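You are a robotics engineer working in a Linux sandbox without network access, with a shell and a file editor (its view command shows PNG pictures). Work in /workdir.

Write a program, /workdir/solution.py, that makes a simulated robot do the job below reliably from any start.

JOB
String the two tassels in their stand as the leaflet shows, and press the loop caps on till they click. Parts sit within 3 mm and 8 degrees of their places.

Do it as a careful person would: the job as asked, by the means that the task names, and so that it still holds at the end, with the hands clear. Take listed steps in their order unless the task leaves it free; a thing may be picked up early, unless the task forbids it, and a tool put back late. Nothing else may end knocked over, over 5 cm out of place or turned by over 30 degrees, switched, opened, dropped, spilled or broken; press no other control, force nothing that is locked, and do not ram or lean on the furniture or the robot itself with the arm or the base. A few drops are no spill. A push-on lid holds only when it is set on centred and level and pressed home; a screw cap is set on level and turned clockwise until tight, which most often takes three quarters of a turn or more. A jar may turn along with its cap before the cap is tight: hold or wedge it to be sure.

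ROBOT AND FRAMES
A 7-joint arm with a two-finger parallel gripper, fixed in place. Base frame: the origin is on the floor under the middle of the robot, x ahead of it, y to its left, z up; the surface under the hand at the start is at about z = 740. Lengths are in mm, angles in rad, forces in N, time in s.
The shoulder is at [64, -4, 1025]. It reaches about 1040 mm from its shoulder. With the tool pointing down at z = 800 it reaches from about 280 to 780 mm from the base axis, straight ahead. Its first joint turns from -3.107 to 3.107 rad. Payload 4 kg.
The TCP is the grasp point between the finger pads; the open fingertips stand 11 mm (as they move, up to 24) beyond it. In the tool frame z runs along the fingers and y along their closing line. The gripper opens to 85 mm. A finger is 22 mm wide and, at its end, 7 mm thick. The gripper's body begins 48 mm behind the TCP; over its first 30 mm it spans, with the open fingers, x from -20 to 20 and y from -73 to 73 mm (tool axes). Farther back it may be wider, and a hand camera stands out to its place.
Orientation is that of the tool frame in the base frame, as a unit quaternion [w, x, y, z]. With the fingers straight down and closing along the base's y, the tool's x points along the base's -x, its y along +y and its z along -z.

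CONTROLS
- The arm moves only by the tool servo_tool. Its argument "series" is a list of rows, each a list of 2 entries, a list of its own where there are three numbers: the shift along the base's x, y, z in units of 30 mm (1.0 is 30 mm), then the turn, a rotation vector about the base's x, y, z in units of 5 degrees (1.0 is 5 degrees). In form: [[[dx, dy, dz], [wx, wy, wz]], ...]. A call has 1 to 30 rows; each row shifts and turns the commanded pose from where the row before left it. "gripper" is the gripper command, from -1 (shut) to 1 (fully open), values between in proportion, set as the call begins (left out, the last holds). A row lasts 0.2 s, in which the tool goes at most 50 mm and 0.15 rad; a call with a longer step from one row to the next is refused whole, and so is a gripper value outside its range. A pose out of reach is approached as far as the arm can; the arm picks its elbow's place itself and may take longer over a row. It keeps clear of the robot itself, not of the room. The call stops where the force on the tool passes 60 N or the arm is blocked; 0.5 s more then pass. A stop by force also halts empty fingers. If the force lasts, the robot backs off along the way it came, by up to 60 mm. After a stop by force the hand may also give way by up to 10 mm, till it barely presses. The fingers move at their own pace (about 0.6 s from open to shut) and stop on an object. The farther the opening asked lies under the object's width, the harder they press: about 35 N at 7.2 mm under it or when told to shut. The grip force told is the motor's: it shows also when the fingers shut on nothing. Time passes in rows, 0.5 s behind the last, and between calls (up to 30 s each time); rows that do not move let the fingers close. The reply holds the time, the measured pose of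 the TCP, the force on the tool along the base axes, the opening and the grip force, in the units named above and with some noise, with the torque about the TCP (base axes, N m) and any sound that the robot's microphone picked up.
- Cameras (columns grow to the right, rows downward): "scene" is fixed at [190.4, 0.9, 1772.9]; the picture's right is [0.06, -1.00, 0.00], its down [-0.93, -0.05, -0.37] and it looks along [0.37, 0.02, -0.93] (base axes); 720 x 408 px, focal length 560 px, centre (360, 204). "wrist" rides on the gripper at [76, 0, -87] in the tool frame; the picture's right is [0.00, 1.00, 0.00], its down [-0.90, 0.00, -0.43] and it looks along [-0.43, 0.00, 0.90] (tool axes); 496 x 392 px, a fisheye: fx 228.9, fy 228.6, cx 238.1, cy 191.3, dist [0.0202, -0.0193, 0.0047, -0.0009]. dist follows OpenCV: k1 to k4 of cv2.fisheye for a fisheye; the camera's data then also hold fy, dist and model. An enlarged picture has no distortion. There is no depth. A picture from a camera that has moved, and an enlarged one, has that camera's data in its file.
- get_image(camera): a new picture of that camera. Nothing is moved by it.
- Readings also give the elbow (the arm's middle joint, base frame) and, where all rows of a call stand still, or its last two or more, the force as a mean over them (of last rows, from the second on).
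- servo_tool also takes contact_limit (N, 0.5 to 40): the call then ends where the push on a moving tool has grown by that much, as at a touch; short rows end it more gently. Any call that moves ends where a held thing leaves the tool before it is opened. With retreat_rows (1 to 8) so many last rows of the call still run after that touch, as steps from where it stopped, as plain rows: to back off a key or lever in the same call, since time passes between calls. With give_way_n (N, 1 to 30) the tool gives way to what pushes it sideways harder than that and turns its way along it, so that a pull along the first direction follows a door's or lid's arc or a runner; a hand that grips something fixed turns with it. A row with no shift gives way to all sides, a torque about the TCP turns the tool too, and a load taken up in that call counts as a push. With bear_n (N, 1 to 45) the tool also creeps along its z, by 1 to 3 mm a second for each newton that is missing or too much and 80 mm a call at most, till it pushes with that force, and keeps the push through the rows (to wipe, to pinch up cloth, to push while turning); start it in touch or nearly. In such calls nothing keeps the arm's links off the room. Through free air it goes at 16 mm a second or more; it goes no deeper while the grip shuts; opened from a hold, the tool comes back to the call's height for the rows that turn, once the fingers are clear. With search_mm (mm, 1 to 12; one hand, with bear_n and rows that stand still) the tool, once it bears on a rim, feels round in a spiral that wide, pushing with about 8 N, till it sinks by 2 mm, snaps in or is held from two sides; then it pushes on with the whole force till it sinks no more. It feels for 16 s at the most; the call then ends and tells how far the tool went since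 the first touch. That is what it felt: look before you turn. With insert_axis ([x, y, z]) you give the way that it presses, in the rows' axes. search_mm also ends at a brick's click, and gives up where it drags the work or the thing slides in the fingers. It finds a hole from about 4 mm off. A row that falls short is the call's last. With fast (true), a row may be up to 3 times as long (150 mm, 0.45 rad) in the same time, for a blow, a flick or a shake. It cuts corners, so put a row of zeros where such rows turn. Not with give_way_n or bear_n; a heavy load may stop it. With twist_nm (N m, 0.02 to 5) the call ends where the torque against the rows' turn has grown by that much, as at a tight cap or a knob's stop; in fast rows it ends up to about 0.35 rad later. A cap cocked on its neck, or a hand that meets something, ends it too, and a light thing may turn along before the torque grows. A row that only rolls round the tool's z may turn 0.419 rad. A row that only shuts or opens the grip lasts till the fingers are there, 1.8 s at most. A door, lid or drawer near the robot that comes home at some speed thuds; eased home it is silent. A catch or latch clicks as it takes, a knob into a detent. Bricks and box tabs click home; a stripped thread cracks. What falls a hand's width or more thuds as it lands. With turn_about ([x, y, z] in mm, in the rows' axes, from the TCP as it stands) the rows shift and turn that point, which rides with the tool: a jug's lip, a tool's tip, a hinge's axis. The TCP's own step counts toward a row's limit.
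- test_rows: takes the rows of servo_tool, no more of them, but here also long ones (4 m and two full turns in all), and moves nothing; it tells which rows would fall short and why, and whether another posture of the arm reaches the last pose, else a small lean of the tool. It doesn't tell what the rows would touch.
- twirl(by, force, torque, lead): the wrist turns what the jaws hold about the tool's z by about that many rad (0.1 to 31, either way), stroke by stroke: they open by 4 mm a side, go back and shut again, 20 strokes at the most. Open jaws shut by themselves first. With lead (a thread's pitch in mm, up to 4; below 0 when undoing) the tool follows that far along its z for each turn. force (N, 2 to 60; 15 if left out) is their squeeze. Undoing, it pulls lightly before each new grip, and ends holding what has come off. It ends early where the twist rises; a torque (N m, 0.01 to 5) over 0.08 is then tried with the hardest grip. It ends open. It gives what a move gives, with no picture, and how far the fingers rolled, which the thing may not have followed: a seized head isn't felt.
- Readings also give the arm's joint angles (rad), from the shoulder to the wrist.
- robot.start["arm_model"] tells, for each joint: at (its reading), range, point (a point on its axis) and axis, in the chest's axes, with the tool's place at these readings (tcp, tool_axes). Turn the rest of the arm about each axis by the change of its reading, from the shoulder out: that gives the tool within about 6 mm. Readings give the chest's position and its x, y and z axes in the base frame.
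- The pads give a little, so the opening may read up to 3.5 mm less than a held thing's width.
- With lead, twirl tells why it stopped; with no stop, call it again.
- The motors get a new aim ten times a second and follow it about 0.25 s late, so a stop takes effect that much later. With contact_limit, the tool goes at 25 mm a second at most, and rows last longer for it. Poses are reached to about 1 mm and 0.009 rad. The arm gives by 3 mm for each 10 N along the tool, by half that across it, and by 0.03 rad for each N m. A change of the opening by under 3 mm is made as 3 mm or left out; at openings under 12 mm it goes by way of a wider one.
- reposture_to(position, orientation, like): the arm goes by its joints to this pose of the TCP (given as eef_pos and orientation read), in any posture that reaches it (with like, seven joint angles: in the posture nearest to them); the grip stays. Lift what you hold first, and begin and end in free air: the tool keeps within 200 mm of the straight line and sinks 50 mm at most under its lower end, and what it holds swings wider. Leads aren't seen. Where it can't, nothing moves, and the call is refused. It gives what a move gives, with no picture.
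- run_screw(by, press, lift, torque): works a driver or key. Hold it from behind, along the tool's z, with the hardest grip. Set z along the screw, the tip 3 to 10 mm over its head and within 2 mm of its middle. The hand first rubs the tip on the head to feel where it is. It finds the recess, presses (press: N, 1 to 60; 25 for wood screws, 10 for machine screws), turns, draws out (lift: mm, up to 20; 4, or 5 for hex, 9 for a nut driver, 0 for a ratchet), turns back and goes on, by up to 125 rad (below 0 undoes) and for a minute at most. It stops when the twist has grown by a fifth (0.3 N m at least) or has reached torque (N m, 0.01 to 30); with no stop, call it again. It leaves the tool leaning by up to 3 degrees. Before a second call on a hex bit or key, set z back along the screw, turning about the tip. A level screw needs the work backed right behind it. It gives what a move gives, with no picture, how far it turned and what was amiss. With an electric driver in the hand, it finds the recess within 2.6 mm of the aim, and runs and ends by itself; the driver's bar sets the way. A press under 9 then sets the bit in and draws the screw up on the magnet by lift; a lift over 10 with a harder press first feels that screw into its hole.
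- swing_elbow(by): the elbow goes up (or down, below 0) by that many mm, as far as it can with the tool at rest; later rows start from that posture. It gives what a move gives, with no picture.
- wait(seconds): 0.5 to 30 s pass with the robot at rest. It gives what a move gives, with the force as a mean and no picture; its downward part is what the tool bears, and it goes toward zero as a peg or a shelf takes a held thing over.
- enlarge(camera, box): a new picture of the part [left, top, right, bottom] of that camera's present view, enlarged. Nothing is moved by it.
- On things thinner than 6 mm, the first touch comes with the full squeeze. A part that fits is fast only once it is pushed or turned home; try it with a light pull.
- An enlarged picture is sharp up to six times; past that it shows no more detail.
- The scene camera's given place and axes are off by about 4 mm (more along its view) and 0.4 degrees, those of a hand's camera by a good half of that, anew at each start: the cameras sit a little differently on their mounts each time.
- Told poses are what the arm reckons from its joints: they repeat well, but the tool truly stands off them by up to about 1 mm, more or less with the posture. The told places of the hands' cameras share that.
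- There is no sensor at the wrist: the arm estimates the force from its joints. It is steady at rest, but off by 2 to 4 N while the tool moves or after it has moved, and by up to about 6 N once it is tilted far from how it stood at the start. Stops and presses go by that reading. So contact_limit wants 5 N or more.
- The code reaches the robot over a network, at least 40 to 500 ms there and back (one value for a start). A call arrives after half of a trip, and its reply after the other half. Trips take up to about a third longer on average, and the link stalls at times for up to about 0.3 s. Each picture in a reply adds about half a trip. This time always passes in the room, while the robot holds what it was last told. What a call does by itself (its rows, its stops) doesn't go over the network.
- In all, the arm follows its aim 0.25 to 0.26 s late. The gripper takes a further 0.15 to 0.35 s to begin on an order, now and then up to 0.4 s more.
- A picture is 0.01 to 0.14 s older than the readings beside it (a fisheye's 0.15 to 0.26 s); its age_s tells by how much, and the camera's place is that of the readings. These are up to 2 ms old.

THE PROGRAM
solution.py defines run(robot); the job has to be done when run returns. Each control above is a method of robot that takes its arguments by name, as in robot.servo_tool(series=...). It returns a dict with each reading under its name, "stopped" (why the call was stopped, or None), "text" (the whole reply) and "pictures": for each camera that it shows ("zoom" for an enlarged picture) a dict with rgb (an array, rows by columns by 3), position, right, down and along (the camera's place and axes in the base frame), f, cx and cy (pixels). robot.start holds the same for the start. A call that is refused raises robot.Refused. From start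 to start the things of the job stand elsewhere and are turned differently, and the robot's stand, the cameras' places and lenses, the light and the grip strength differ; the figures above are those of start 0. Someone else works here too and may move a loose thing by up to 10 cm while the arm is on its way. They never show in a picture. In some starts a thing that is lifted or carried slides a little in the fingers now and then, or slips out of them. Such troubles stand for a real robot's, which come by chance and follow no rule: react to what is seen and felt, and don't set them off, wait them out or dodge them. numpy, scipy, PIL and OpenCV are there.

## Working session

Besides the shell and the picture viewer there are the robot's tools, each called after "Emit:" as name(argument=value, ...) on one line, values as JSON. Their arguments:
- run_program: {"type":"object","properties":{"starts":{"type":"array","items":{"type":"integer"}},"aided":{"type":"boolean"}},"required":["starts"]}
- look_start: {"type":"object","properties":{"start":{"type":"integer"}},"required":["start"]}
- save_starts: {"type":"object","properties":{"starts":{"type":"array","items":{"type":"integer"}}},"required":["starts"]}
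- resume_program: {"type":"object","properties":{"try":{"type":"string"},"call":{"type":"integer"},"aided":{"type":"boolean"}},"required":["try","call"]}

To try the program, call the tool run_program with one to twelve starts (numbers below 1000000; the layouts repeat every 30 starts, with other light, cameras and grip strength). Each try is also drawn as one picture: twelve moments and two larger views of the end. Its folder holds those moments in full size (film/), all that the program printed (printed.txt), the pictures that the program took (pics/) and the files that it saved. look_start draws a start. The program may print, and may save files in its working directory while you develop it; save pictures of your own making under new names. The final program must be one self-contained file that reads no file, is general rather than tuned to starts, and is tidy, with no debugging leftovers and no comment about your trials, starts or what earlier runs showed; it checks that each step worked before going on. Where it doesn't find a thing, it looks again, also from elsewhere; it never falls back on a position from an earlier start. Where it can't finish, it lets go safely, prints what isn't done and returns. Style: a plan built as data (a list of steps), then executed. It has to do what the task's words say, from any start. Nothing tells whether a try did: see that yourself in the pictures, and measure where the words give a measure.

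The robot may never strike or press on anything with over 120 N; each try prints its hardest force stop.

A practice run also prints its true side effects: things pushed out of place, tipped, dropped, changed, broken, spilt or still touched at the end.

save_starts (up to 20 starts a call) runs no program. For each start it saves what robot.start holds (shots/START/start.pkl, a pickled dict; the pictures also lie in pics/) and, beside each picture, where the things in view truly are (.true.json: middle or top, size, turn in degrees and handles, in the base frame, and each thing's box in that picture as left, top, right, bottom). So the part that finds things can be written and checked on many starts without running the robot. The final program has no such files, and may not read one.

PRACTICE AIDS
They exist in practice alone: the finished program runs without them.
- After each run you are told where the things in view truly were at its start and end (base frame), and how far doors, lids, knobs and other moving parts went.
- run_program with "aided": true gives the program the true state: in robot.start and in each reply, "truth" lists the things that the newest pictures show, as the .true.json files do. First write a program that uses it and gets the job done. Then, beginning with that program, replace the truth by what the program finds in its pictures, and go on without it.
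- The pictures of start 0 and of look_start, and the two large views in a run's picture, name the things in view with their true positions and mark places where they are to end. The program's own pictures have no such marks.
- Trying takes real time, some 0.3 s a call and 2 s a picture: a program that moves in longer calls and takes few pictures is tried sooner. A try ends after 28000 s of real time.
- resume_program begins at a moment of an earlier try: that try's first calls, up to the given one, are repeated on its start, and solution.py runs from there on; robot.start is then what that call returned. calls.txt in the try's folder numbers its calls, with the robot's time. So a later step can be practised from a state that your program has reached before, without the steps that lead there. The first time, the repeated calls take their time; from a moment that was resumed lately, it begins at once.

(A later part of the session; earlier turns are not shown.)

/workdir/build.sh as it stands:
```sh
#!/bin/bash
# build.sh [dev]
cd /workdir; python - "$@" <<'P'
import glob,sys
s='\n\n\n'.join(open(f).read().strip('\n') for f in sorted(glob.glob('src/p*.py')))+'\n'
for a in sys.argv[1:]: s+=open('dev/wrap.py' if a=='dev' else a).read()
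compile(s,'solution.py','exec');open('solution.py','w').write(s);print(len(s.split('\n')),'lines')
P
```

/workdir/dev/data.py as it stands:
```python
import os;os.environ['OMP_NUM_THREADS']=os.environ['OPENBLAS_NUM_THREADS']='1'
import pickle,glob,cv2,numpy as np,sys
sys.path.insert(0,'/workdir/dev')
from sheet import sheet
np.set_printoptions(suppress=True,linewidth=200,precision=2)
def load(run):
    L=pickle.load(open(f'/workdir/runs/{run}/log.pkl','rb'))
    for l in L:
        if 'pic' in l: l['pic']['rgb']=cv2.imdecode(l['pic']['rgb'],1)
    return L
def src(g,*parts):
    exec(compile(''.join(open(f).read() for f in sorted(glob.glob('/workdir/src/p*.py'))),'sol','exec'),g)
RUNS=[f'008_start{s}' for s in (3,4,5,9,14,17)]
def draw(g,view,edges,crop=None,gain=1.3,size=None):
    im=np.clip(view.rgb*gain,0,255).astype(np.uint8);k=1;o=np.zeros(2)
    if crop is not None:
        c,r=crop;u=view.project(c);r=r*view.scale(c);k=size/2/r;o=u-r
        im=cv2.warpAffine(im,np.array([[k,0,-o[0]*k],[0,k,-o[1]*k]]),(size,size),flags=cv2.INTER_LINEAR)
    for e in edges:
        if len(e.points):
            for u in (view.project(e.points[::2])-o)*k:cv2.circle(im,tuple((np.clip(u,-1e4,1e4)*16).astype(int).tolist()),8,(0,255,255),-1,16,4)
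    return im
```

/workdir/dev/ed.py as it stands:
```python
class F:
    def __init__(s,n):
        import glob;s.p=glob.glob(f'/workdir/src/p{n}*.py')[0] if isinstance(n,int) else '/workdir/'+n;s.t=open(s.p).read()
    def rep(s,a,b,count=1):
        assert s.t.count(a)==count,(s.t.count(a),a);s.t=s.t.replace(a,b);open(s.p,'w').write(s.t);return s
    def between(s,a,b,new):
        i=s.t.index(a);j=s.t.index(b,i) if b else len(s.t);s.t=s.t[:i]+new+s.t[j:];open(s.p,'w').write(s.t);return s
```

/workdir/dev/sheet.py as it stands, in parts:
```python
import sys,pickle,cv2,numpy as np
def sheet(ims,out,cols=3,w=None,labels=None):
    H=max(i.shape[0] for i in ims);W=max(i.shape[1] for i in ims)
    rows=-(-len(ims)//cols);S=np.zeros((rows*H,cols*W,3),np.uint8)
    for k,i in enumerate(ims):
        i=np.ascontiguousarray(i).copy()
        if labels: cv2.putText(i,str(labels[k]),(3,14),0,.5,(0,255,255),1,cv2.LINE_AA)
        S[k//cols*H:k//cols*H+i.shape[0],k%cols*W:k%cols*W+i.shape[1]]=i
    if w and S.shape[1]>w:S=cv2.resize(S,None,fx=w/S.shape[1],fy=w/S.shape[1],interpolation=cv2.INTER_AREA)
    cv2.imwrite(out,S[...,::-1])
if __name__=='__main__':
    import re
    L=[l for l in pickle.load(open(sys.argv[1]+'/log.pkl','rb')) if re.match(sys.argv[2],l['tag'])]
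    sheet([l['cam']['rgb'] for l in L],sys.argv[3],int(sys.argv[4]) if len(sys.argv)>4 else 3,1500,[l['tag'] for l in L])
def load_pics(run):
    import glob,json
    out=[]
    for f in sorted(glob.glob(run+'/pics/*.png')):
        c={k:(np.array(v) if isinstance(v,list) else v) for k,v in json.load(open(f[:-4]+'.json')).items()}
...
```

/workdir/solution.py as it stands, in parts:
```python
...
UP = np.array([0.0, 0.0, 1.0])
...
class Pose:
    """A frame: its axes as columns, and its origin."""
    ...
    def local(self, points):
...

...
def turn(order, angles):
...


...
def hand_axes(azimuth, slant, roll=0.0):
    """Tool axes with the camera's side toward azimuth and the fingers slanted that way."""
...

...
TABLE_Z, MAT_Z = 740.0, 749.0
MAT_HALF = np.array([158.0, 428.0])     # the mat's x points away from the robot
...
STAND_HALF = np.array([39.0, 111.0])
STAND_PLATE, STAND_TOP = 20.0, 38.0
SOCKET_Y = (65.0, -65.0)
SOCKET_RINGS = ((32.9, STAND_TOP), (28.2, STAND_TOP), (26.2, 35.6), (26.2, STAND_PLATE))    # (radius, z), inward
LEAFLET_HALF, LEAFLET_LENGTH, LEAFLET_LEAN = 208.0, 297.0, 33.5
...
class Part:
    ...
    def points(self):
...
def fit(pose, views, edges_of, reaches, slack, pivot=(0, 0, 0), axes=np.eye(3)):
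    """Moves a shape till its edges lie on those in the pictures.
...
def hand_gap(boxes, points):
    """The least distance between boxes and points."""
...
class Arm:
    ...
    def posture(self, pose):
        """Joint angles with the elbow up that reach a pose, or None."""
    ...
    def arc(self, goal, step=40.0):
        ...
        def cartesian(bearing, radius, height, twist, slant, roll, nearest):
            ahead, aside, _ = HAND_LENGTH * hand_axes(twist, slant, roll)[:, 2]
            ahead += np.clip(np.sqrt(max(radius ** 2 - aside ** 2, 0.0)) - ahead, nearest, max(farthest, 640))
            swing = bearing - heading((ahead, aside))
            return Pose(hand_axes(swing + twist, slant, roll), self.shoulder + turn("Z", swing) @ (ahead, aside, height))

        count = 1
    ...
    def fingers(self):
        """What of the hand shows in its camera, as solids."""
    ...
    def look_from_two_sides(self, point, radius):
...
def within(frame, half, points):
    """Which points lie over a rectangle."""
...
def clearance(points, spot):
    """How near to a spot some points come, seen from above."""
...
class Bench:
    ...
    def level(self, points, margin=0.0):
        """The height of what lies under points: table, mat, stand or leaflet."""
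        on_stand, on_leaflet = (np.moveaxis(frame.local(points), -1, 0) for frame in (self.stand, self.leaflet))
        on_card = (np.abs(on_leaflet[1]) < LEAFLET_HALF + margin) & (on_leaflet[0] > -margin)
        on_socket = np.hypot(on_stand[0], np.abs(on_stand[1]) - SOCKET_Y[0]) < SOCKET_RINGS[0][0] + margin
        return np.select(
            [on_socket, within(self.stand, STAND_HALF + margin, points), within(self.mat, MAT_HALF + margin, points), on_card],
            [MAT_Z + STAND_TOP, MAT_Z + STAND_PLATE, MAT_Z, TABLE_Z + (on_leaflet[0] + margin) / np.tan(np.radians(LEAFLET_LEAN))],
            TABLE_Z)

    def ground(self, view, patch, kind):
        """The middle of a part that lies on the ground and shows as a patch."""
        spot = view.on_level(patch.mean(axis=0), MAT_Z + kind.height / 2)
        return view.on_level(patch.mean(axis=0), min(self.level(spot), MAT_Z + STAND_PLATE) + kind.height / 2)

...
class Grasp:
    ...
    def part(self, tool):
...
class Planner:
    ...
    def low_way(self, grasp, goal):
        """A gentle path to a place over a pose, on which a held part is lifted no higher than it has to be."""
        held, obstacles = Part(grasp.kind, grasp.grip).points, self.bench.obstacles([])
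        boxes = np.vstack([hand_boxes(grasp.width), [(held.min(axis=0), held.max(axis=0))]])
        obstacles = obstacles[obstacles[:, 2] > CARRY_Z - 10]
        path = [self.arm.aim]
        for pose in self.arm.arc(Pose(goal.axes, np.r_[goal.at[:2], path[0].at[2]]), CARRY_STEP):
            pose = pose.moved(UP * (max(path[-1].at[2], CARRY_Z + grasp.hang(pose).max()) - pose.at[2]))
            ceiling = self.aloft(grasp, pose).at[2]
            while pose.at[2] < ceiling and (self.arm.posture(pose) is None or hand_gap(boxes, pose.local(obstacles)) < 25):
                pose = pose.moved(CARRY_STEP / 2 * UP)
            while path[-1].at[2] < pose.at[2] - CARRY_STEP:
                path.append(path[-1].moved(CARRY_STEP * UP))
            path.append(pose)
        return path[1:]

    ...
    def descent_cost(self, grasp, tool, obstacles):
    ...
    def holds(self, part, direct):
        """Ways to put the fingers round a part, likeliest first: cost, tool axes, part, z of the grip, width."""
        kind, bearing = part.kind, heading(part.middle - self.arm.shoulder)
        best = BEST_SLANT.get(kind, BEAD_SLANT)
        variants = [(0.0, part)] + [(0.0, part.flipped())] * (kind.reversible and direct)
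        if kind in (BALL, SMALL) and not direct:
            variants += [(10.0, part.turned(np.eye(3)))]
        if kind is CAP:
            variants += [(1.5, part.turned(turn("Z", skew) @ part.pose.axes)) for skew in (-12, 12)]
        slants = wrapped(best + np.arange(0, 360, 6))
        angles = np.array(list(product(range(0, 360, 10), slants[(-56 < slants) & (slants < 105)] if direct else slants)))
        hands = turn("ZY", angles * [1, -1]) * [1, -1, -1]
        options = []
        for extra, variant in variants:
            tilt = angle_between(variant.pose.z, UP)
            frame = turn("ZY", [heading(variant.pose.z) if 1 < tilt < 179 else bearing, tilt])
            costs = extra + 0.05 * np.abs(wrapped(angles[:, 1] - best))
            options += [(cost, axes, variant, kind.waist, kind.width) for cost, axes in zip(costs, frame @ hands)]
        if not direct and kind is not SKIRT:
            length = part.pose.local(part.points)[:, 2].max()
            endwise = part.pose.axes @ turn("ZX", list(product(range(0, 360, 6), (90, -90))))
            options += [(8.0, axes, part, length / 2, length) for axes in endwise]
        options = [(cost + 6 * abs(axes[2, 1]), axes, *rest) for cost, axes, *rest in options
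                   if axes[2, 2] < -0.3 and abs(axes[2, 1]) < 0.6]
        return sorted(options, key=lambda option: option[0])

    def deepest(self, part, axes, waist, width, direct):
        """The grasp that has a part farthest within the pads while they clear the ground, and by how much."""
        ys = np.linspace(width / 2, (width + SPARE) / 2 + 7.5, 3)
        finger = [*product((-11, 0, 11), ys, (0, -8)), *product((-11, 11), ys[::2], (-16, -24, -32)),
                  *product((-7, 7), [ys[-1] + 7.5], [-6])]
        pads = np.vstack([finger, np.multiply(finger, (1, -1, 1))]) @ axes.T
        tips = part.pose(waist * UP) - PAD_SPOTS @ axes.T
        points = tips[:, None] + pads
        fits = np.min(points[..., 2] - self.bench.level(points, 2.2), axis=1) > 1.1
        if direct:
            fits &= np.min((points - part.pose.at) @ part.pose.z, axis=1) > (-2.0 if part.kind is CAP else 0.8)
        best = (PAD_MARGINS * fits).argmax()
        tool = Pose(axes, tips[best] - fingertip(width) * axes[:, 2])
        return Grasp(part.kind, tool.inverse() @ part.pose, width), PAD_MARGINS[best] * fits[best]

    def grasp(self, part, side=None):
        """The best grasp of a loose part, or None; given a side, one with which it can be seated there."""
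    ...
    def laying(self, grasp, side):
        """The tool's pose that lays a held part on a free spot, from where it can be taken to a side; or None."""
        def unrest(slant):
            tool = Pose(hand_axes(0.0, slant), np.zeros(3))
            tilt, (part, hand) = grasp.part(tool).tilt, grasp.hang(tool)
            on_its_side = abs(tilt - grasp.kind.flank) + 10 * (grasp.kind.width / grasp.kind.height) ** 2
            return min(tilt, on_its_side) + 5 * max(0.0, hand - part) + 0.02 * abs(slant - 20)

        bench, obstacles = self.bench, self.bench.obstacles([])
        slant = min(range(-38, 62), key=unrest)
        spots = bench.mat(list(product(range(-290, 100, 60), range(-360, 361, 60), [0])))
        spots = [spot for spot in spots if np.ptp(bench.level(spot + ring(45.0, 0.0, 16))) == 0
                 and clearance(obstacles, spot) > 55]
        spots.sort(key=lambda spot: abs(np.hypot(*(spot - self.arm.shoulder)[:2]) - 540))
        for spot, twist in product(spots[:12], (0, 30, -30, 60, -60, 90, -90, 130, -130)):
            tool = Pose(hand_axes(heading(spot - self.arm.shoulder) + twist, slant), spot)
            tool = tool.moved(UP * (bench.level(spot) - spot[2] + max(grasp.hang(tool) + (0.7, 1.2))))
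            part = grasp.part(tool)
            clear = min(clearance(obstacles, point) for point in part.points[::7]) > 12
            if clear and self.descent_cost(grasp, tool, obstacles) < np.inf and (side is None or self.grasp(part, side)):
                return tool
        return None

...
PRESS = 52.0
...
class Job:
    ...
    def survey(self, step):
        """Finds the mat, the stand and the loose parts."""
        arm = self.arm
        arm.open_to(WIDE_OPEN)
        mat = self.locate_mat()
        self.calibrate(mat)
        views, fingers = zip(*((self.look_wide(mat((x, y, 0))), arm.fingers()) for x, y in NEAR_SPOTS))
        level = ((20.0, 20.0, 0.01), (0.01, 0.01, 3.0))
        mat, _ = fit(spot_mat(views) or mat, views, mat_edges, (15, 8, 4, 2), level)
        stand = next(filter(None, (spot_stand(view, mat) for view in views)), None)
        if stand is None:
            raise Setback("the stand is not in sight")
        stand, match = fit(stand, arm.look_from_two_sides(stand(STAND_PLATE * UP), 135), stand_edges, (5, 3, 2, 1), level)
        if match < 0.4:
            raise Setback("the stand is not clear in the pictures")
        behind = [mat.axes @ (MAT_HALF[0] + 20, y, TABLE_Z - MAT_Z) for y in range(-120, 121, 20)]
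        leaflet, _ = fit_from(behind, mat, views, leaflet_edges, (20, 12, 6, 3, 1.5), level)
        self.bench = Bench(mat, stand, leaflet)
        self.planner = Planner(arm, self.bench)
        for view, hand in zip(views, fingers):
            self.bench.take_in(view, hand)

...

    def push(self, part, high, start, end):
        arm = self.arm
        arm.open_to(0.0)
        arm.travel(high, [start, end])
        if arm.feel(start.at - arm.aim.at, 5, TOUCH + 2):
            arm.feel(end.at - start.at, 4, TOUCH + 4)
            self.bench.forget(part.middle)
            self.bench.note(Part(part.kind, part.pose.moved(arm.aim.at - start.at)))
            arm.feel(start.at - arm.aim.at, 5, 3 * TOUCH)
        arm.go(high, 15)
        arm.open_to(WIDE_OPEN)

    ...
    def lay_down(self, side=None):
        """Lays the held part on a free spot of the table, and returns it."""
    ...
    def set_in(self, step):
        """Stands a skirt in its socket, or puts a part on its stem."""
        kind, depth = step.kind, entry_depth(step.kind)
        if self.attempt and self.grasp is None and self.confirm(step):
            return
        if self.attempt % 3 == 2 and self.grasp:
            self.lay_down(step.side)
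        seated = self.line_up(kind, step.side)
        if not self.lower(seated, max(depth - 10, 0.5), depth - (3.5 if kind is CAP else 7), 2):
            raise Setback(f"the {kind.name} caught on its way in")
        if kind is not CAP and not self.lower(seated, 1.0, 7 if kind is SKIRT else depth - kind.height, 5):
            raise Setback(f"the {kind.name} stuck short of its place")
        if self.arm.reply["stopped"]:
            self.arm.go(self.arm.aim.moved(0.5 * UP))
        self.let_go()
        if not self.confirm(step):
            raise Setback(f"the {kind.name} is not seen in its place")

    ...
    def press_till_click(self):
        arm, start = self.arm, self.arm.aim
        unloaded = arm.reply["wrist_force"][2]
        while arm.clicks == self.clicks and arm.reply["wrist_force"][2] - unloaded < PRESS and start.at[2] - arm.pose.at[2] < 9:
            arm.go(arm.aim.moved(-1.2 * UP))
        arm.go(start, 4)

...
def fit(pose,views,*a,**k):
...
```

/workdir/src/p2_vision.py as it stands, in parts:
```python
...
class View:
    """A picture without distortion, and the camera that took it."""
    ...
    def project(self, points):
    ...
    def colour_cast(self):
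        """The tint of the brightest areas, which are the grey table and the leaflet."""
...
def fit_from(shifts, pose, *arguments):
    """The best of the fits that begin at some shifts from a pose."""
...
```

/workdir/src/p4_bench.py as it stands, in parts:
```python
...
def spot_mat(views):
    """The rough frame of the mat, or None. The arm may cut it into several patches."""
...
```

```bash
cd /workdir/dev; python - <<'E'
from ed import F
F(3).rep('''            return Pose(hand_axes(swing + twist, slant, roll), self.shoulder + turn("Z", swing) @ (ahead, aside, height))
''','''            at = self.shoulder + turn("Z", swing) @ (ahead, aside, height)
            return Pose(hand_axes(swing + twist, slant, roll), at)
''')
F(4).between("        on_stand, on_leaflet = (","    def ground(",'''        x, y, _ = np.moveaxis(self.stand.local(points), -1, 0)
        on_socket = np.hypot(x, np.abs(y) - SOCKET_Y[0]) < SOCKET_RINGS[0][0] + margin
        on_plate, on_mat = within(self.stand, STAND_HALF + margin, points), within(self.mat, MAT_HALF + margin, points)
        x, y, _ = np.moveaxis(self.leaflet.local(points), -1, 0)
        on_card = (np.abs(y) < LEAFLET_HALF + margin) & (x > -margin)
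        card_z = TABLE_Z + (x + margin) / np.tan(np.radians(LEAFLET_LEAN))
        return np.select([on_socket, on_plate, on_mat, on_card],
                         [MAT_Z + STAND_TOP, MAT_Z + STAND_PLATE, MAT_Z, card_z], TABLE_Z)

''')
F(5).rep('''            while pose.at[2] < ceiling and (self.arm.posture(pose) is None or hand_gap(boxes, pose.local(obstacles)) < 25):
''','''            while pose.at[2] < ceiling and (self.arm.posture(pose) is None
                                            or hand_gap(boxes, pose.local(obstacles)) < 25):
''').rep('''        angles = np.array(list(product(range(0, 360, 10), slants[(-56 < slants) & (slants < 105)] if direct else slants)))
''','''        if direct:
            slants = slants[(-56 < slants) & (slants < 105)]
        angles = np.array(list(product(range(0, 360, 10), slants)))
''').rep('''            clear = min(clearance(obstacles, point) for point in part.points[::7]) > 12
            if clear and self.descent_cost(grasp, tool, obstacles) < np.inf and (side is None or self.grasp(part, side)):
''','''            if (min(clearance(obstacles, point) for point in part.points[::7]) > 12
                    and self.descent_cost(grasp, tool, obstacles) < np.inf
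                    and (side is None or self.grasp(part, side))):
''')
F(6).rep('''        stand, match = fit(stand, arm.look_from_two_sides(stand(STAND_PLATE * UP), 135), stand_edges, (5, 3, 2, 1), level)
''','''        close_views = arm.look_from_two_sides(stand(STAND_PLATE * UP), 135)
        stand, match = fit(stand, close_views, stand_edges, (5, 3, 2, 1), level)
''').rep('''        while arm.clicks == self.clicks and arm.reply["wrist_force"][2] - unloaded < PRESS and start.at[2] - arm.pose.at[2] < 9:
''','''        while (arm.clicks == self.clicks and arm.reply["wrist_force"][2] - unloaded < PRESS
               and start.at[2] - arm.pose.at[2] < 9):
''').rep('''        if self.attempt % 3 == 2 and self.grasp:
            self.lay_down(step.side)
''','''        if self.attempt % 3 == 2 and self.grasp:
            self.lay_down(step.side)
            if not any(self.bench.tassels):     # an empty stand may have been moved
                self.survey(step)
''').rep('''    def push(self, part, high, start, end):
''','''    def push(self, part, high, start, end):
        """Slides a part over the ground with the shut fingers."""
''')
E
cd ..; ./build.sh; python - <<'E'
import ast,re,collections
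s=open('solution.py').read();t=ast.parse(s)
names=set()
for n in ast.walk(t):
    if isinstance(n,(ast.FunctionDef,ast.ClassDef)):names.add(n.name)
    if isinstance(n,ast.Name) and isinstance(n.ctx,ast.Store):names.add(n.id)
    if isinstance(n,ast.Attribute) and isinstance(n.ctx,ast.Store):names.add(n.attr)
    if isinstance(n,ast.alias):names.add(n.asname or n.name)
print([n for n in names if len(re.findall(r'\b'+n+r'\b',s))<2])
for f in ast.walk(t):
    if isinstance(f,ast.FunctionDef):
        st={n.id for n in ast.walk(f) if isinstance(n,ast.Name) and isinstance(n.ctx,ast.Store)}|{a.arg for a in f.args.args}
        ld={n.id for n in ast.walk(f) if isinstance(n,ast.Name) and isinstance(n.ctx,ast.Load)}
        if st-ld-{'_','self'}:print(f.name,st-ld-{'_','self'})
print(max(map(len,s.split('\n'))),len(s.split('\n')),re.findall(r'truth|open\(|pickle',s))
E
```

```text
1778 lines
['__matmul__', '__call__']
survey {'step'}
stand_clear {'step'}
120 1778 ['open(', 'open(', 'open(']
```

Emit:
run_program(starts=[20,21,22,23,24,25,26,27,28,29])

```text
start 20: the program ran to its end; ended at 1397 s after 1051 calls; force stops 0; side effects: none; picture: runs/027_start20/film.png
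truly, at the start (base frame, mm): tassel skirt middle [675.0, 305.0, 841.0], turned -143.0 degrees; ruff middle [554.0, 312.0, 755.0], turned 158.0 degrees; bell mould middle [462.0, 277.0, 763.0], turned -36.0 degrees; collar middle [722.0, 64.0, 753.0], turned 51.0 degrees; ball mould middle [660.0, 225.0, 762.0], turned -159.0 degrees; disc bead middle [434.0, 89.0, 744.0], turned -89.0 degrees; small bead middle [449.0, 171.0, 757.0], turned 121.0 degrees; tassel skirt middle [578.0, -466.0, 841.0], turned -78.0 degrees; ruff middle [678.0, -259.0, 755.0], turned -23.0 degrees; bell mould middle [364.0, -306.0, 755.0], turned -55.0 degrees; collar middle [444.0, -532.0, 751.0], turned 26.0 degrees; ball mould middle [685.0, -368.0, 762.0], turned -6.0 degrees; disc bead middle [678.0, -50.0, 753.0], turned -30.0 degrees; small bead middle [383.0, -245.0, 748.0], turned 138.0 degrees; loop cap middle [699.0, 138.0, 757.0], turned -120.0 degrees; loop cap middle [699.0, -419.0, 757.0], turned 27.0 degrees
truly, at the end (base frame, mm): tassel skirt middle [524.0, -51.0, 861.0], turned -123.0 degrees; ruff middle [524.0, -180.0, 847.0], turned 108.0 degrees; bell mould middle [523.0, -180.0, 868.0], turned -117.0 degrees; collar middle [524.0, -51.0, 887.0], turned 36.0 degrees; ball mould middle [524.0, -50.0, 905.0], turned 172.0 degrees; disc bead middle [524.0, -180.0, 923.0], turned -130.0 degrees; small bead middle [524.0, -50.0, 936.0], turned 51.0 degrees; ruff middle [523.0, -51.0, 847.0], turned -3.0 degrees; bell mould middle [523.0, -51.0, 868.0], turned 25.0 degrees; collar middle [523.0, -181.0, 887.0], turned -177.0 degrees; ball mould middle [524.0, -180.0, 905.0], turned 2.0 degrees; disc bead middle [524.0, -50.0, 923.0], turned -31.0 degrees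; small bead middle [523.0, -180.0, 936.0], turned -153.0 degrees; loop cap middle [524.0, -50.0, 961.0], turned 90.0 degrees; loop cap middle [523.0, -180.0, 961.0], turned 90.0 degrees; tassel stand middle [524.0, -116.0, 768.0], turned -90.0 degrees
string the right disc bead: the disc bead has turned in the fingers
set the right loop cap on: the loop cap caught on its way in
set the right loop cap on: the loop cap caught on its way in
Both tassels are strung, and both caps have clicked.

start 21: the program ran to its end; ended at 1176 s after 1006 calls; force stops 0; side effects: none; picture: runs/027_start21/film.png
truly, at the start (base frame, mm): tassel skirt middle [748.0, 199.0, 841.0], turned 5.0 degrees; ruff middle [525.0, 443.0, 755.0], turned -175.0 degrees; bell mould middle [683.0, 405.0, 763.0], turned 169.0 degrees; collar middle [685.0, 329.0, 753.0], turned -121.0 degrees; ball mould middle [755.0, 446.0, 762.0], turned -153.0 degrees; disc bead middle [751.0, 133.0, 753.0], turned 138.0 degrees; small bead middle [524.0, 313.0, 757.0], turned 176.0 degrees; tassel skirt middle [766.0, 46.0, 841.0], turned -14.0 degrees; ruff middle [693.0, -275.0, 755.0], turned 49.0 degrees; bell mould middle [585.0, -110.0, 763.0], turned -69.0 degrees; collar middle [709.0, -100.0, 753.0], turned -151.0 degrees; ball mould middle [644.0, -2.0, 762.0], turned 8.0 degrees; disc bead middle [742.0, -177.0, 753.0], turned -38.0 degrees; small bead middle [452.0, -19.0, 748.0], turned 99.0 degrees; loop cap middle [691.0, 475.0, 757.0], turned 124.0 degrees; loop cap middle [758.0, -131.0, 757.0], turned -177.0 degrees
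truly, at the end (base frame, mm): tassel skirt middle [574.0, 199.0, 861.0], turned 48.0 degrees; ruff middle [573.0, 199.0, 847.0], turned 166.0 degrees; bell mould middle [574.0, 199.0, 868.0], turned 160.0 degrees; collar middle [574.0, 199.0, 887.0], turned -130.0 degrees; ball mould middle [573.0, 70.0, 905.0], turned -163.0 degrees; disc bead middle [573.0, 199.0, 923.0], turned 91.0 degrees; small bead middle [573.0, 199.0, 936.0], turned 176.0 degrees; tassel skirt middle [574.0, 69.0, 861.0], turned 39.0 degrees; ruff middle [574.0, 69.0, 847.0], turned 79.0 degrees; bell mould middle [574.0, 70.0, 868.0], turned -47.0 degrees; collar middle [574.0, 69.0, 887.0], turned -131.0 degrees; ball mould middle [573.0, 199.0, 905.0], turned -60.0 degrees; disc bead middle [573.0, 69.0, 923.0], turned -76.0 degrees; small bead middle [573.0, 69.0, 936.0], turned 61.0 degrees; loop cap middle [574.0, 70.0, 961.0], turned 90.0 degrees; loop cap middle [574.0, 199.0, 961.0], turned 90.0 degrees
set the left loop cap on: the stem is not clear in the pictures
set the left loop cap on: the stem is not clear in the pictures
Both tassels are strung, and both caps have clicked.

start 22: the program ran to its end; ended at 1544 s after 1059 calls; force stops 0; side effects: none; picture: runs/027_start22/film.png
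truly, at the start (base frame, mm): tassel skirt middle [602.0, 492.0, 841.0], turned 92.0 degrees; ruff middle [725.0, 433.0, 755.0], turned -127.0 degrees; bell mould middle [539.0, 330.0, 763.0], turned 59.0 degrees; collar middle [461.0, 242.0, 753.0], turned 83.0 degrees; ball mould middle [701.0, 346.0, 762.0], turned 161.0 degrees; disc bead middle [362.0, 340.0, 744.0], turned -159.0 degrees; small bead middle [360.0, 271.0, 748.0], turned -94.0 degrees; tassel skirt middle [619.0, -325.0, 841.0], turned 26.0 degrees; ruff middle [521.0, -119.0, 755.0], turned 105.0 degrees; bell mould middle [348.0, -60.0, 755.0], turned -38.0 degrees; collar middle [352.0, -124.0, 744.0], turned -10.0 degrees; ball mould middle [641.0, -245.0, 762.0], turned -165.0 degrees; disc bead middle [717.0, -67.0, 753.0], turned 143.0 degrees; small bead middle [595.0, -157.0, 757.0], turned 168.0 degrees; loop cap middle [656.0, 265.0, 757.0], turned -40.0 degrees; loop cap middle [734.0, -182.0, 757.0], turned 6.0 degrees
truly, at the end (base frame, mm): tassel skirt middle [524.0, 19.0, 861.0], turned 110.0 degrees; ruff middle [524.0, 19.0, 847.0], turned 172.0 degrees; bell mould middle [524.0, 148.0, 868.0], turned 70.0 degrees; collar middle [525.0, 148.0, 887.0], turned 98.0 degrees; ball mould middle [524.0, 149.0, 905.0], turned 150.0 degrees; disc bead middle [524.0, 148.0, 923.0], turned -151.0 degrees; small bead middle [523.0, 148.0, 936.0], turned -164.0 degrees; tassel skirt middle [524.0, 148.0, 861.0], turned 28.0 degrees; ruff middle [524.0, 149.0, 847.0], turned 135.0 degrees; bell mould middle [524.0, 18.0, 868.0], turned -128.0 degrees; collar middle [525.0, 19.0, 887.0], turned 64.0 degrees; ball mould middle [524.0, 18.0, 905.0], turned -118.0 degrees; disc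 bead middle [524.0, 19.0, 923.0], turned 152.0 degrees; small bead middle [524.0, 19.0, 936.0], turned -174.0 degrees; loop cap middle [524.0, 149.0, 961.0], turned 90.0 degrees; loop cap middle [524.0, 19.0, 961.0], turned 90.0 degrees
stand a skirt in the left socket: a move was cut short (stopped in row 5: the held thing left the tool; the commanded pose is now the measured one)
string the left bell mould: the bell mould is no longer where it was
Both tassels are strung, and both caps have clicked.

start 23: the program ran to its end; ended at 1153 s after 953 calls; force stops 0; side effects: none; picture: runs/027_start23/film.png
truly, at the start (base frame, mm): tassel skirt middle [764.0, 255.0, 841.0], turned -76.0 degrees; ruff middle [586.0, 323.0, 755.0], turned -84.0 degrees; bell mould middle [670.0, 342.0, 763.0], turned 139.0 degrees; collar middle [482.0, 328.0, 744.0], turned 116.0 degrees; ball mould middle [570.0, 548.0, 762.0], turned -87.0 degrees; disc bead middle [388.0, 392.0, 744.0], turned -70.0 degrees; small bead middle [591.0, 499.0, 757.0], turned -156.0 degrees; tassel skirt middle [751.0, -19.0, 841.0], turned 156.0 degrees; ruff middle [599.0, -156.0, 755.0], turned 89.0 degrees; bell mould middle [656.0, -261.0, 763.0], turned 139.0 degrees; collar middle [737.0, -82.0, 753.0], turned 14.0 degrees; ball mould middle [398.0, -52.0, 753.0], turned 119.0 degrees; disc bead middle [667.0, -187.0, 753.0], turned 45.0 degrees; small bead middle [535.0, -165.0, 757.0], turned 110.0 degrees; loop cap middle [447.0, 276.0, 748.0], turned 161.0 degrees; loop cap middle [694.0, -23.0, 757.0], turned -73.0 degrees
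truly, at the end (base frame, mm): tassel skirt middle [574.0, 199.0, 861.0], turned -38.0 degrees; ruff middle [574.0, 199.0, 847.0], turned -5.0 degrees; bell mould middle [574.0, 199.0, 868.0], turned 128.0 degrees; collar middle [575.0, 199.0, 887.0], turned 121.0 degrees; ball mould middle [574.0, 69.0, 905.0], turned -170.0 degrees; disc bead middle [574.0, 198.0, 923.0], turned -96.0 degrees; small bead middle [574.0, 198.0, 936.0], turned -176.0 degrees; tassel skirt middle [574.0, 69.0, 861.0], turned -145.0 degrees; ruff middle [574.0, 69.0, 847.0], turned 109.0 degrees; bell mould middle [574.0, 69.0, 868.0], turned 173.0 degrees; collar middle [574.0, 69.0, 887.0], turned 24.0 degrees; ball mould middle [574.0, 198.0, 905.0], turned 78.0 degrees; disc bead middle [574.0, 69.0, 923.0], turned 74.0 degrees; small bead middle [574.0, 69.0, 936.0], turned 140.0 degrees; loop cap middle [574.0, 199.0, 961.0], turned 89.0 degrees; loop cap middle [574.0, 69.0, 961.0], turned 90.0 degrees
Both tassels are strung, and both caps have clicked.

start 24: the program ran to its end; ended at 1346 s after 986 calls; force stops 0; side effects: none; picture: runs/027_start24/film.png
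truly, at the start (base frame, mm): tassel skirt middle [567.0, 91.0, 841.0], turned -107.0 degrees; ruff middle [710.0, 145.0, 755.0], turned -162.0 degrees; bell mould middle [627.0, 227.0, 763.0], turned 70.0 degrees; collar middle [591.0, 21.0, 753.0], turned -96.0 degrees; ball mould middle [393.0, 174.0, 753.0], turned 30.0 degrees; disc bead middle [710.0, 236.0, 753.0], turned 19.0 degrees; small bead middle [664.0, 299.0, 757.0], turned -95.0 degrees; tassel skirt middle [584.0, -275.0, 841.0], turned 114.0 degrees; ruff middle [348.0, -341.0, 746.0], turned 148.0 degrees; bell mould middle [474.0, -427.0, 763.0], turned 35.0 degrees; collar middle [700.0, -383.0, 753.0], turned -175.0 degrees; ball mould middle [540.0, -479.0, 762.0], turned 83.0 degrees; disc bead middle [698.0, -55.0, 753.0], turned -175.0 degrees; small bead middle [728.0, -464.0, 757.0], turned 19.0 degrees; loop cap middle [683.0, -164.0, 757.0], turned -85.0 degrees; loop cap middle [724.0, -209.0, 757.0], turned 75.0 degrees
truly, at the end (base frame, mm): tassel skirt middle [524.0, -51.0, 861.0], turned -144.0 degrees; ruff middle [524.0, -51.0, 847.0], turned 158.0 degrees; bell mould middle [523.0, -51.0, 868.0], turned 19.0 degrees; collar middle [524.0, -51.0, 887.0], turned -6.0 degrees; ball mould middle [524.0, -52.0, 905.0], turned 59.0 degrees; disc bead middle [525.0, -179.0, 923.0], turned -21.0 degrees; small bead middle [525.0, -51.0, 936.0], turned -125.0 degrees; tassel skirt middle [524.0, -180.0, 861.0], turned 178.0 degrees; ruff middle [524.0, -180.0, 847.0], turned 2.0 degrees; bell mould middle [524.0, -180.0, 868.0], turned 150.0 degrees; collar middle [525.0, -180.0, 887.0], turned -165.0 degrees; ball mould middle [524.0, -180.0, 905.0], turned 111.0 degrees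; disc bead middle [524.0, -51.0, 923.0], turned -175.0 degrees; small bead middle [525.0, -180.0, 936.0], turned 30.0 degrees; loop cap middle [524.0, -51.0, 961.0], turned 90.0 degrees; loop cap middle [524.0, -179.0, 961.0], turned 90.0 degrees
string the right ruff: a move was cut short (stopped in row 18: the held thing left the tool; the commanded pose is now the measured one)
Both tassels are strung, and both caps have clicked.

start 25: the program ran to its end; ended at 1500 s after 960 calls; force stops 0; side effects: none; picture: runs/027_start25/film.png
truly, at the start (base frame, mm): tassel skirt middle [579.0, 76.0, 841.0], turned 17.0 degrees; ruff middle [561.0, 172.0, 755.0], turned 152.0 degrees; bell mould middle [391.0, 55.0, 755.0], turned -107.0 degrees; collar middle [442.0, 293.0, 750.0], turned -90.0 degrees; ball mould middle [670.0, 155.0, 762.0], turned 21.0 degrees; disc bead middle [563.0, 310.0, 753.0], turned 106.0 degrees; small bead middle [688.0, 84.0, 757.0], turned 40.0 degrees; tassel skirt middle [682.0, -252.0, 841.0], turned 66.0 degrees; ruff middle [614.0, -399.0, 755.0], turned 45.0 degrees; bell mould middle [325.0, -292.0, 755.0], turned 22.0 degrees; collar middle [728.0, -327.0, 753.0], turned 166.0 degrees; ball mould middle [394.0, -302.0, 753.0], turned 10.0 degrees; disc bead middle [722.0, -187.0, 753.0], turned 153.0 degrees; small bead middle [609.0, -271.0, 757.0], turned 63.0 degrees; loop cap middle [656.0, 20.0, 757.0], turned -156.0 degrees; loop cap middle [577.0, -493.0, 757.0], turned -172.0 degrees
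truly, at the end (base frame, mm): tassel skirt middle [525.0, -50.0, 861.0], turned 23.0 degrees; ruff middle [524.0, -50.0, 847.0], turned 103.0 degrees; bell mould middle [525.0, -50.0, 868.0], turned 174.0 degrees; collar middle [524.0, -179.0, 887.0], turned 71.0 degrees; ball mould middle [525.0, -50.0, 905.0], turned -1.0 degrees; disc bead middle [525.0, -180.0, 923.0], turned 56.0 degrees; small bead middle [525.0, -50.0, 936.0], turned 22.0 degrees; tassel skirt middle [525.0, -180.0, 861.0], turned 119.0 degrees; ruff middle [525.0, -179.0, 847.0], turned 54.0 degrees; bell mould middle [525.0, -180.0, 868.0], turned 102.0 degrees; collar middle [525.0, -50.0, 887.0], turned 115.0 degrees; ball mould middle [524.0, -180.0, 905.0], turned 71.0 degrees; disc bead middle [525.0, -50.0, 923.0], turned 163.0 degrees; small bead middle [524.0, -179.0, 936.0], turned -18.0 degrees; loop cap middle [525.0, -51.0, 961.0], turned -90.0 degrees; loop cap middle [525.0, -180.0, 961.0], turned 90.0 degrees
Both tassels are strung, and both caps have clicked.

start 26: the program ran to its end; ended at 1761 s after 1438 calls; force stops 0; side effects: none; picture: runs/027_start26/film.png
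truly, at the start (base frame, mm): tassel skirt middle [690.0, 451.0, 841.0], turned 98.0 degrees; ruff middle [441.0, 254.0, 753.0], turned -65.0 degrees; bell mould middle [617.0, 341.0, 763.0], turned -146.0 degrees; collar middle [386.0, 390.0, 744.0], turned 10.0 degrees; ball mould middle [703.0, 364.0, 762.0], turned -170.0 degrees; disc bead middle [530.0, 443.0, 753.0], turned -78.0 degrees; small bead middle [539.0, 504.0, 757.0], turned -60.0 degrees; tassel skirt middle [562.0, -305.0, 841.0], turned 64.0 degrees; ruff middle [454.0, -326.0, 755.0], turned 157.0 degrees; bell mould middle [719.0, -258.0, 763.0], turned -47.0 degrees; collar middle [376.0, -74.0, 744.0], turned -124.0 degrees; ball mould middle [686.0, -81.0, 762.0], turned -91.0 degrees; disc bead middle [460.0, -198.0, 753.0], turned -116.0 degrees; small bead middle [471.0, -115.0, 757.0], turned -108.0 degrees; loop cap middle [715.0, 164.0, 757.0], turned 101.0 degrees; loop cap middle [733.0, -37.0, 757.0], turned 26.0 degrees
truly, at the end (base frame, mm): tassel skirt middle [525.0, 149.0, 861.0], turned 31.0 degrees; ruff middle [524.0, 149.0, 847.0], turned -44.0 degrees; bell mould middle [525.0, 149.0, 868.0], turned -160.0 degrees; collar middle [525.0, 149.0, 887.0], turned -17.0 degrees; ball mould middle [524.0, 148.0, 905.0], turned -178.0 degrees; disc bead middle [525.0, 148.0, 923.0], turned 171.0 degrees; small bead middle [524.0, 149.0, 936.0], turned -89.0 degrees; tassel skirt middle [524.0, 18.0, 861.0], turned 156.0 degrees; ruff middle [524.0, 19.0, 847.0], turned -133.0 degrees; bell mould middle [524.0, 18.0, 868.0], turned 10.0 degrees; collar middle [524.0, 18.0, 887.0], turned -12.0 degrees; ball mould middle [523.0, 19.0, 905.0], turned -73.0 degrees; disc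 bead middle [524.0, 18.0, 923.0], turned -45.0 degrees; small bead middle [525.0, 18.0, 936.0], turned 122.0 degrees; loop cap middle [525.0, 149.0, 961.0], turned 90.0 degrees; loop cap middle [524.0, 19.0, 961.0], turned 90.0 degrees
string the right bell mould: the bell mould is no longer where it was
string the right collar: no collar is within the hand's reach
string the right collar: no collar is within the hand's reach
string the left small bead: a move was cut short (stopped in row 7: the held thing left the tool; the commanded pose is now the measured one)
Both tassels are strung, and both caps have clicked.

start 27: the program ran to its end; ended at 1176 s after 987 calls; force stops 0; side effects: none; picture: runs/027_start27/film.png
truly, at the start (base frame, mm): tassel skirt middle [394.0, 297.0, 832.0], turned -169.0 degrees; ruff middle [463.0, 543.0, 755.0], turned -51.0 degrees; bell mould middle [554.0, 476.0, 763.0], turned -53.0 degrees; collar middle [687.0, 319.0, 753.0], turned -39.0 degrees; ball mould middle [656.0, 508.0, 762.0], turned -54.0 degrees; disc bead middle [707.0, 270.0, 753.0], turned 97.0 degrees; small bead middle [656.0, 272.0, 757.0], turned -37.0 degrees; tassel skirt middle [580.0, -189.0, 841.0], turned -114.0 degrees; ruff middle [495.0, -118.0, 755.0], turned 95.0 degrees; bell mould middle [650.0, -145.0, 763.0], turned -2.0 degrees; collar middle [611.0, -29.0, 753.0], turned -74.0 degrees; ball mould middle [493.0, -184.0, 762.0], turned 148.0 degrees; disc bead middle [691.0, 151.0, 753.0], turned 120.0 degrees; small bead middle [669.0, -84.0, 757.0], turned 94.0 degrees; loop cap middle [612.0, 260.0, 757.0], turned 161.0 degrees; loop cap middle [448.0, 69.0, 757.0], turned -115.0 degrees
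truly, at the end (base frame, mm): tassel skirt middle [524.0, 200.0, 861.0], turned 180.0 degrees; ruff middle [524.0, 69.0, 847.0], turned -31.0 degrees; bell mould middle [524.0, 200.0, 868.0], turned -72.0 degrees; collar middle [525.0, 200.0, 887.0], turned -99.0 degrees; ball mould middle [523.0, 200.0, 905.0], turned -76.0 degrees; disc bead middle [523.0, 69.0, 923.0], turned 87.0 degrees; small bead middle [524.0, 199.0, 936.0], turned -38.0 degrees; tassel skirt middle [523.0, 69.0, 861.0], turned -12.0 degrees; ruff middle [524.0, 200.0, 847.0], turned 175.0 degrees; bell mould middle [524.0, 69.0, 868.0], turned -3.0 degrees; collar middle [524.0, 69.0, 887.0], turned -96.0 degrees; ball mould middle [523.0, 69.0, 905.0], turned 149.0 degrees; disc bead middle [524.0, 200.0, 923.0], turned 53.0 degrees; small bead middle [523.0, 68.0, 936.0], turned 116.0 degrees; loop cap middle [524.0, 200.0, 961.0], turned 90.0 degrees; loop cap middle [523.0, 69.0, 961.0], turned 90.0 degrees
string the right ruff: the ruff is no longer where it was
Both tassels are strung, and both caps have clicked.

start 28: the program ran to its end; ended at 1412 s after 1022 calls; force stops 0; side effects: none; picture: runs/027_start28/film.png
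truly, at the start (base frame, mm): tassel skirt middle [706.0, 512.0, 841.0], turned -19.0 degrees; ruff middle [697.0, 390.0, 755.0], turned 63.0 degrees; bell mould middle [509.0, 384.0, 763.0], turned -80.0 degrees; collar middle [490.0, 466.0, 753.0], turned -45.0 degrees; ball mould middle [686.0, 302.0, 762.0], turned 136.0 degrees; disc bead middle [707.0, 176.0, 753.0], turned 120.0 degrees; small bead middle [608.0, 370.0, 757.0], turned 92.0 degrees; tassel skirt middle [704.0, -40.0, 841.0], turned 167.0 degrees; ruff middle [632.0, -24.0, 755.0], turned 173.0 degrees; bell mould middle [584.0, -102.0, 763.0], turned -138.0 degrees; collar middle [735.0, -104.0, 753.0], turned 47.0 degrees; ball mould middle [727.0, 79.0, 762.0], turned 137.0 degrees; disc bead middle [314.0, 4.0, 744.0], turned -159.0 degrees; small bead middle [328.0, 49.0, 748.0], turned 99.0 degrees; loop cap middle [487.0, 552.0, 757.0], turned -65.0 degrees; loop cap middle [605.0, -237.0, 757.0], turned 48.0 degrees
truly, at the end (base frame, mm): tassel skirt middle [524.0, 249.0, 861.0], turned 12.0 degrees; ruff middle [524.0, 248.0, 847.0], turned 12.0 degrees; bell mould middle [524.0, 248.0, 868.0], turned -76.0 degrees; collar middle [524.0, 248.0, 887.0], turned -65.0 degrees; ball mould middle [524.0, 249.0, 905.0], turned 61.0 degrees; disc bead middle [525.0, 249.0, 923.0], turned 132.0 degrees; small bead middle [524.0, 248.0, 936.0], turned 153.0 degrees; tassel skirt middle [523.0, 119.0, 861.0], turned -125.0 degrees; ruff middle [523.0, 118.0, 847.0], turned -177.0 degrees; bell mould middle [523.0, 118.0, 868.0], turned -118.0 degrees; collar middle [523.0, 118.0, 887.0], turned 67.0 degrees; ball mould middle [523.0, 118.0, 905.0], turned 135.0 degrees; disc bead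 middle [524.0, 118.0, 923.0], turned -60.0 degrees; small bead middle [523.0, 119.0, 936.0], turned 18.0 degrees; loop cap middle [524.0, 249.0, 961.0], turned -90.0 degrees; loop cap middle [523.0, 118.0, 961.0], turned -90.0 degrees
set the left loop cap on: a move was cut short (stopped in row 27: the held thing left the tool; the commanded pose is now the measured one)
set the left loop cap on: a move was cut short (stopped in row 12: the held thing left the tool; the commanded pose is now the measured one)
Both tassels are strung, and both caps have clicked.

start 29: the program ran to its end; ended at 1374 s after 982 calls; force stops 0; side effects: none; picture: runs/027_start29/film.png
truly, at the start (base frame, mm): tassel skirt middle [700.0, 45.0, 841.0], turned -59.0 degrees; ruff middle [328.0, 127.0, 746.0], turned 163.0 degrees; bell mould middle [492.0, 238.0, 763.0], turned -27.0 degrees; collar middle [721.0, 263.0, 753.0], turned 12.0 degrees; ball mould middle [697.0, 118.0, 762.0], turned -134.0 degrees; disc bead middle [405.0, 59.0, 744.0], turned 120.0 degrees; small bead middle [514.0, 38.0, 757.0], turned 167.0 degrees; tassel skirt middle [598.0, -497.0, 841.0], turned 30.0 degrees; ruff middle [624.0, -233.0, 755.0], turned 43.0 degrees; bell mould middle [515.0, -538.0, 763.0], turned 6.0 degrees; collar middle [390.0, -289.0, 744.0], turned -121.0 degrees; ball mould middle [667.0, -323.0, 762.0], turned -83.0 degrees; disc bead middle [443.0, -313.0, 750.0], turned 12.0 degrees; small bead middle [590.0, -432.0, 757.0], turned 86.0 degrees; loop cap middle [537.0, 126.0, 757.0], turned -125.0 degrees; loop cap middle [683.0, -28.0, 757.0], turned 56.0 degrees
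truly, at the end (base frame, mm): tassel skirt middle [524.0, -52.0, 861.0], turned -35.0 degrees; ruff middle [523.0, -181.0, 847.0], turned 33.0 degrees; bell mould middle [523.0, -52.0, 868.0], turned -67.0 degrees; collar middle [524.0, -181.0, 887.0], turned -28.0 degrees; ball mould middle [524.0, -52.0, 905.0], turned -154.0 degrees; disc bead middle [524.0, -52.0, 923.0], turned 27.0 degrees; small bead middle [523.0, -52.0, 936.0], turned -151.0 degrees; tassel skirt middle [524.0, -181.0, 861.0], turned 103.0 degrees; ruff middle [523.0, -53.0, 847.0], turned -9.0 degrees; bell mould middle [523.0, -181.0, 868.0], turned 36.0 degrees; collar middle [523.0, -52.0, 887.0], turned -61.0 degrees; ball mould middle [524.0, -181.0, 905.0], turned -4.0 degrees; disc bead middle [524.0, -182.0, 923.0], turned 163.0 degrees; small bead middle [523.0, -181.0, 936.0], turned 106.0 degrees; loop cap middle [524.0, -181.0, 961.0], turned 90.0 degrees; loop cap middle [524.0, -52.0, 961.0], turned -90.0 degrees
string the left disc bead: the disc bead is no longer where it was
Both tassels are strung, and both caps have clicked.
```

View /workdir/runs/027_start20/film.png

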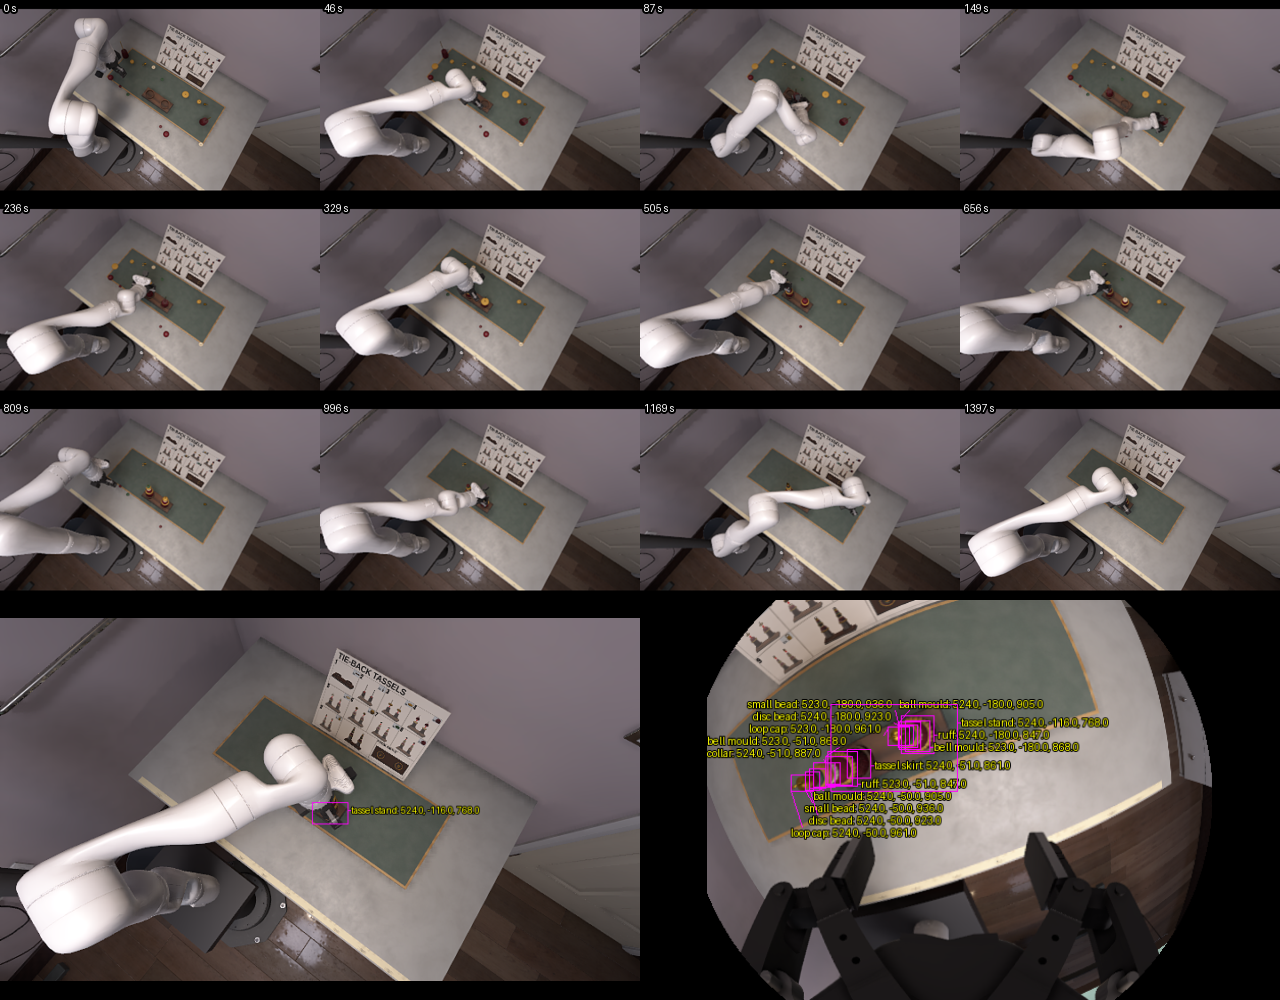

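```bash
cd /workdir; cp solution.py dev/final_027.py; ls runs/027_start20 runs/027_start20/film; ls runs/027_start20/pics | head -24; ls runs/027_start20/pics | wc -l
```

```text
runs/027_start20:
calls.txt
film
film.png
pics
printed.txt
solution.py

runs/027_start20/film:
00_0s.png
01_46s.png
02_87s.png
03_149s.png
04_236s.png
05_329s.png
06_505s.png
07_656s.png
08_809s.png
09_996s.png
10_1169s.png
11_1397s.png
000_scene.json
000_scene.png
000_wrist.json
000_wrist.png
002_scene.json
002_scene.png
008_zoom.json
008_zoom.png
010_zoom.json
010_zoom.png
015_zoom.json
015_zoom.png
020_zoom.json
020_zoom.png
024_zoom.json
024_zoom.png
029_zoom.json
029_zoom.png
034_zoom.json
034_zoom.png
038_zoom.json
038_zoom.png
043_zoom.json
043_zoom.png
360
```

```bash
cd /workdir/dev; cat ../runs/027_start20/pics/015_zoom.json; echo; cat > pl.py <<'E'
from data import *
import json
src(globals())
def pic(run,name):
    p=json.load(open(f'/workdir/runs/{run}/pics/{name}.json'));p['rgb']=cv2.imread(f'/workdir/runs/{run}/pics/{name}.png')[...,::-1].copy();return p
def names(run): return sorted((os.path.basename(f)[:-4] for f in glob.glob(f'/workdir/runs/{run}/pics/*_zoom.png')),key=lambda n:int(n.split('_')[0]))
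E
timeout 300 python - <<'E'
from pl import *
ims=[];lab=[]
for run in ['022_start73']+[f'027_start{s}' for s in range(20,30)]:
    p=pic(run,'002_scene');v=View(p,cast=View(p).colour_cast())
    ps=[pic(run,n) for n in names(run)[2:8]];c=View(ps[3]).colour_cast();vs=[View(q,None,c) for q in ps]
    level=((20.0,20.0,0.01),(0.01,0.01,3.0));mat,_=fit(spot_mat(vs) or spot_mat([v]),vs,mat_edges,(15,8,4,2),level)
    lf,m=fit_from([mat.axes@(178,y,-9) for y in range(-120,121,20)],mat,vs,leaflet_edges,(20,12,6,3,1.5),level)
    face=lf@Pose(turn("Y",LEAFLET_LEAN-90),np.zeros(3))
    a,b=np.meshgrid(np.linspace(297,0,297),np.linspace(208,-208,416),indexing='ij')
    u=v.project(face(np.stack([a,b,0*a],-1))).astype(np.float32)
    im=cv2.remap(p['rgb'],u,None,cv2.INTER_CUBIC).astype(float);im=np.clip(im/np.median(im,(0,1))*225,0,255).astype(np.uint8)
    ims.append(im);lab.append(run[-2:])
sheet(ims,'/tmp/leaf.png',4,1600,lab)
E
```

```text
{"position": [633.7, -121.2, 1184.5], "right": [-0.207, -0.9783, -0.0024], "down": [-0.9417, 0.1987, 0.2714], "along": [-0.2651, 0.0584, -0.9625], "f": 326.6, "cx": 247.0, "cy": 391.5, "age_s": 0.22}
```

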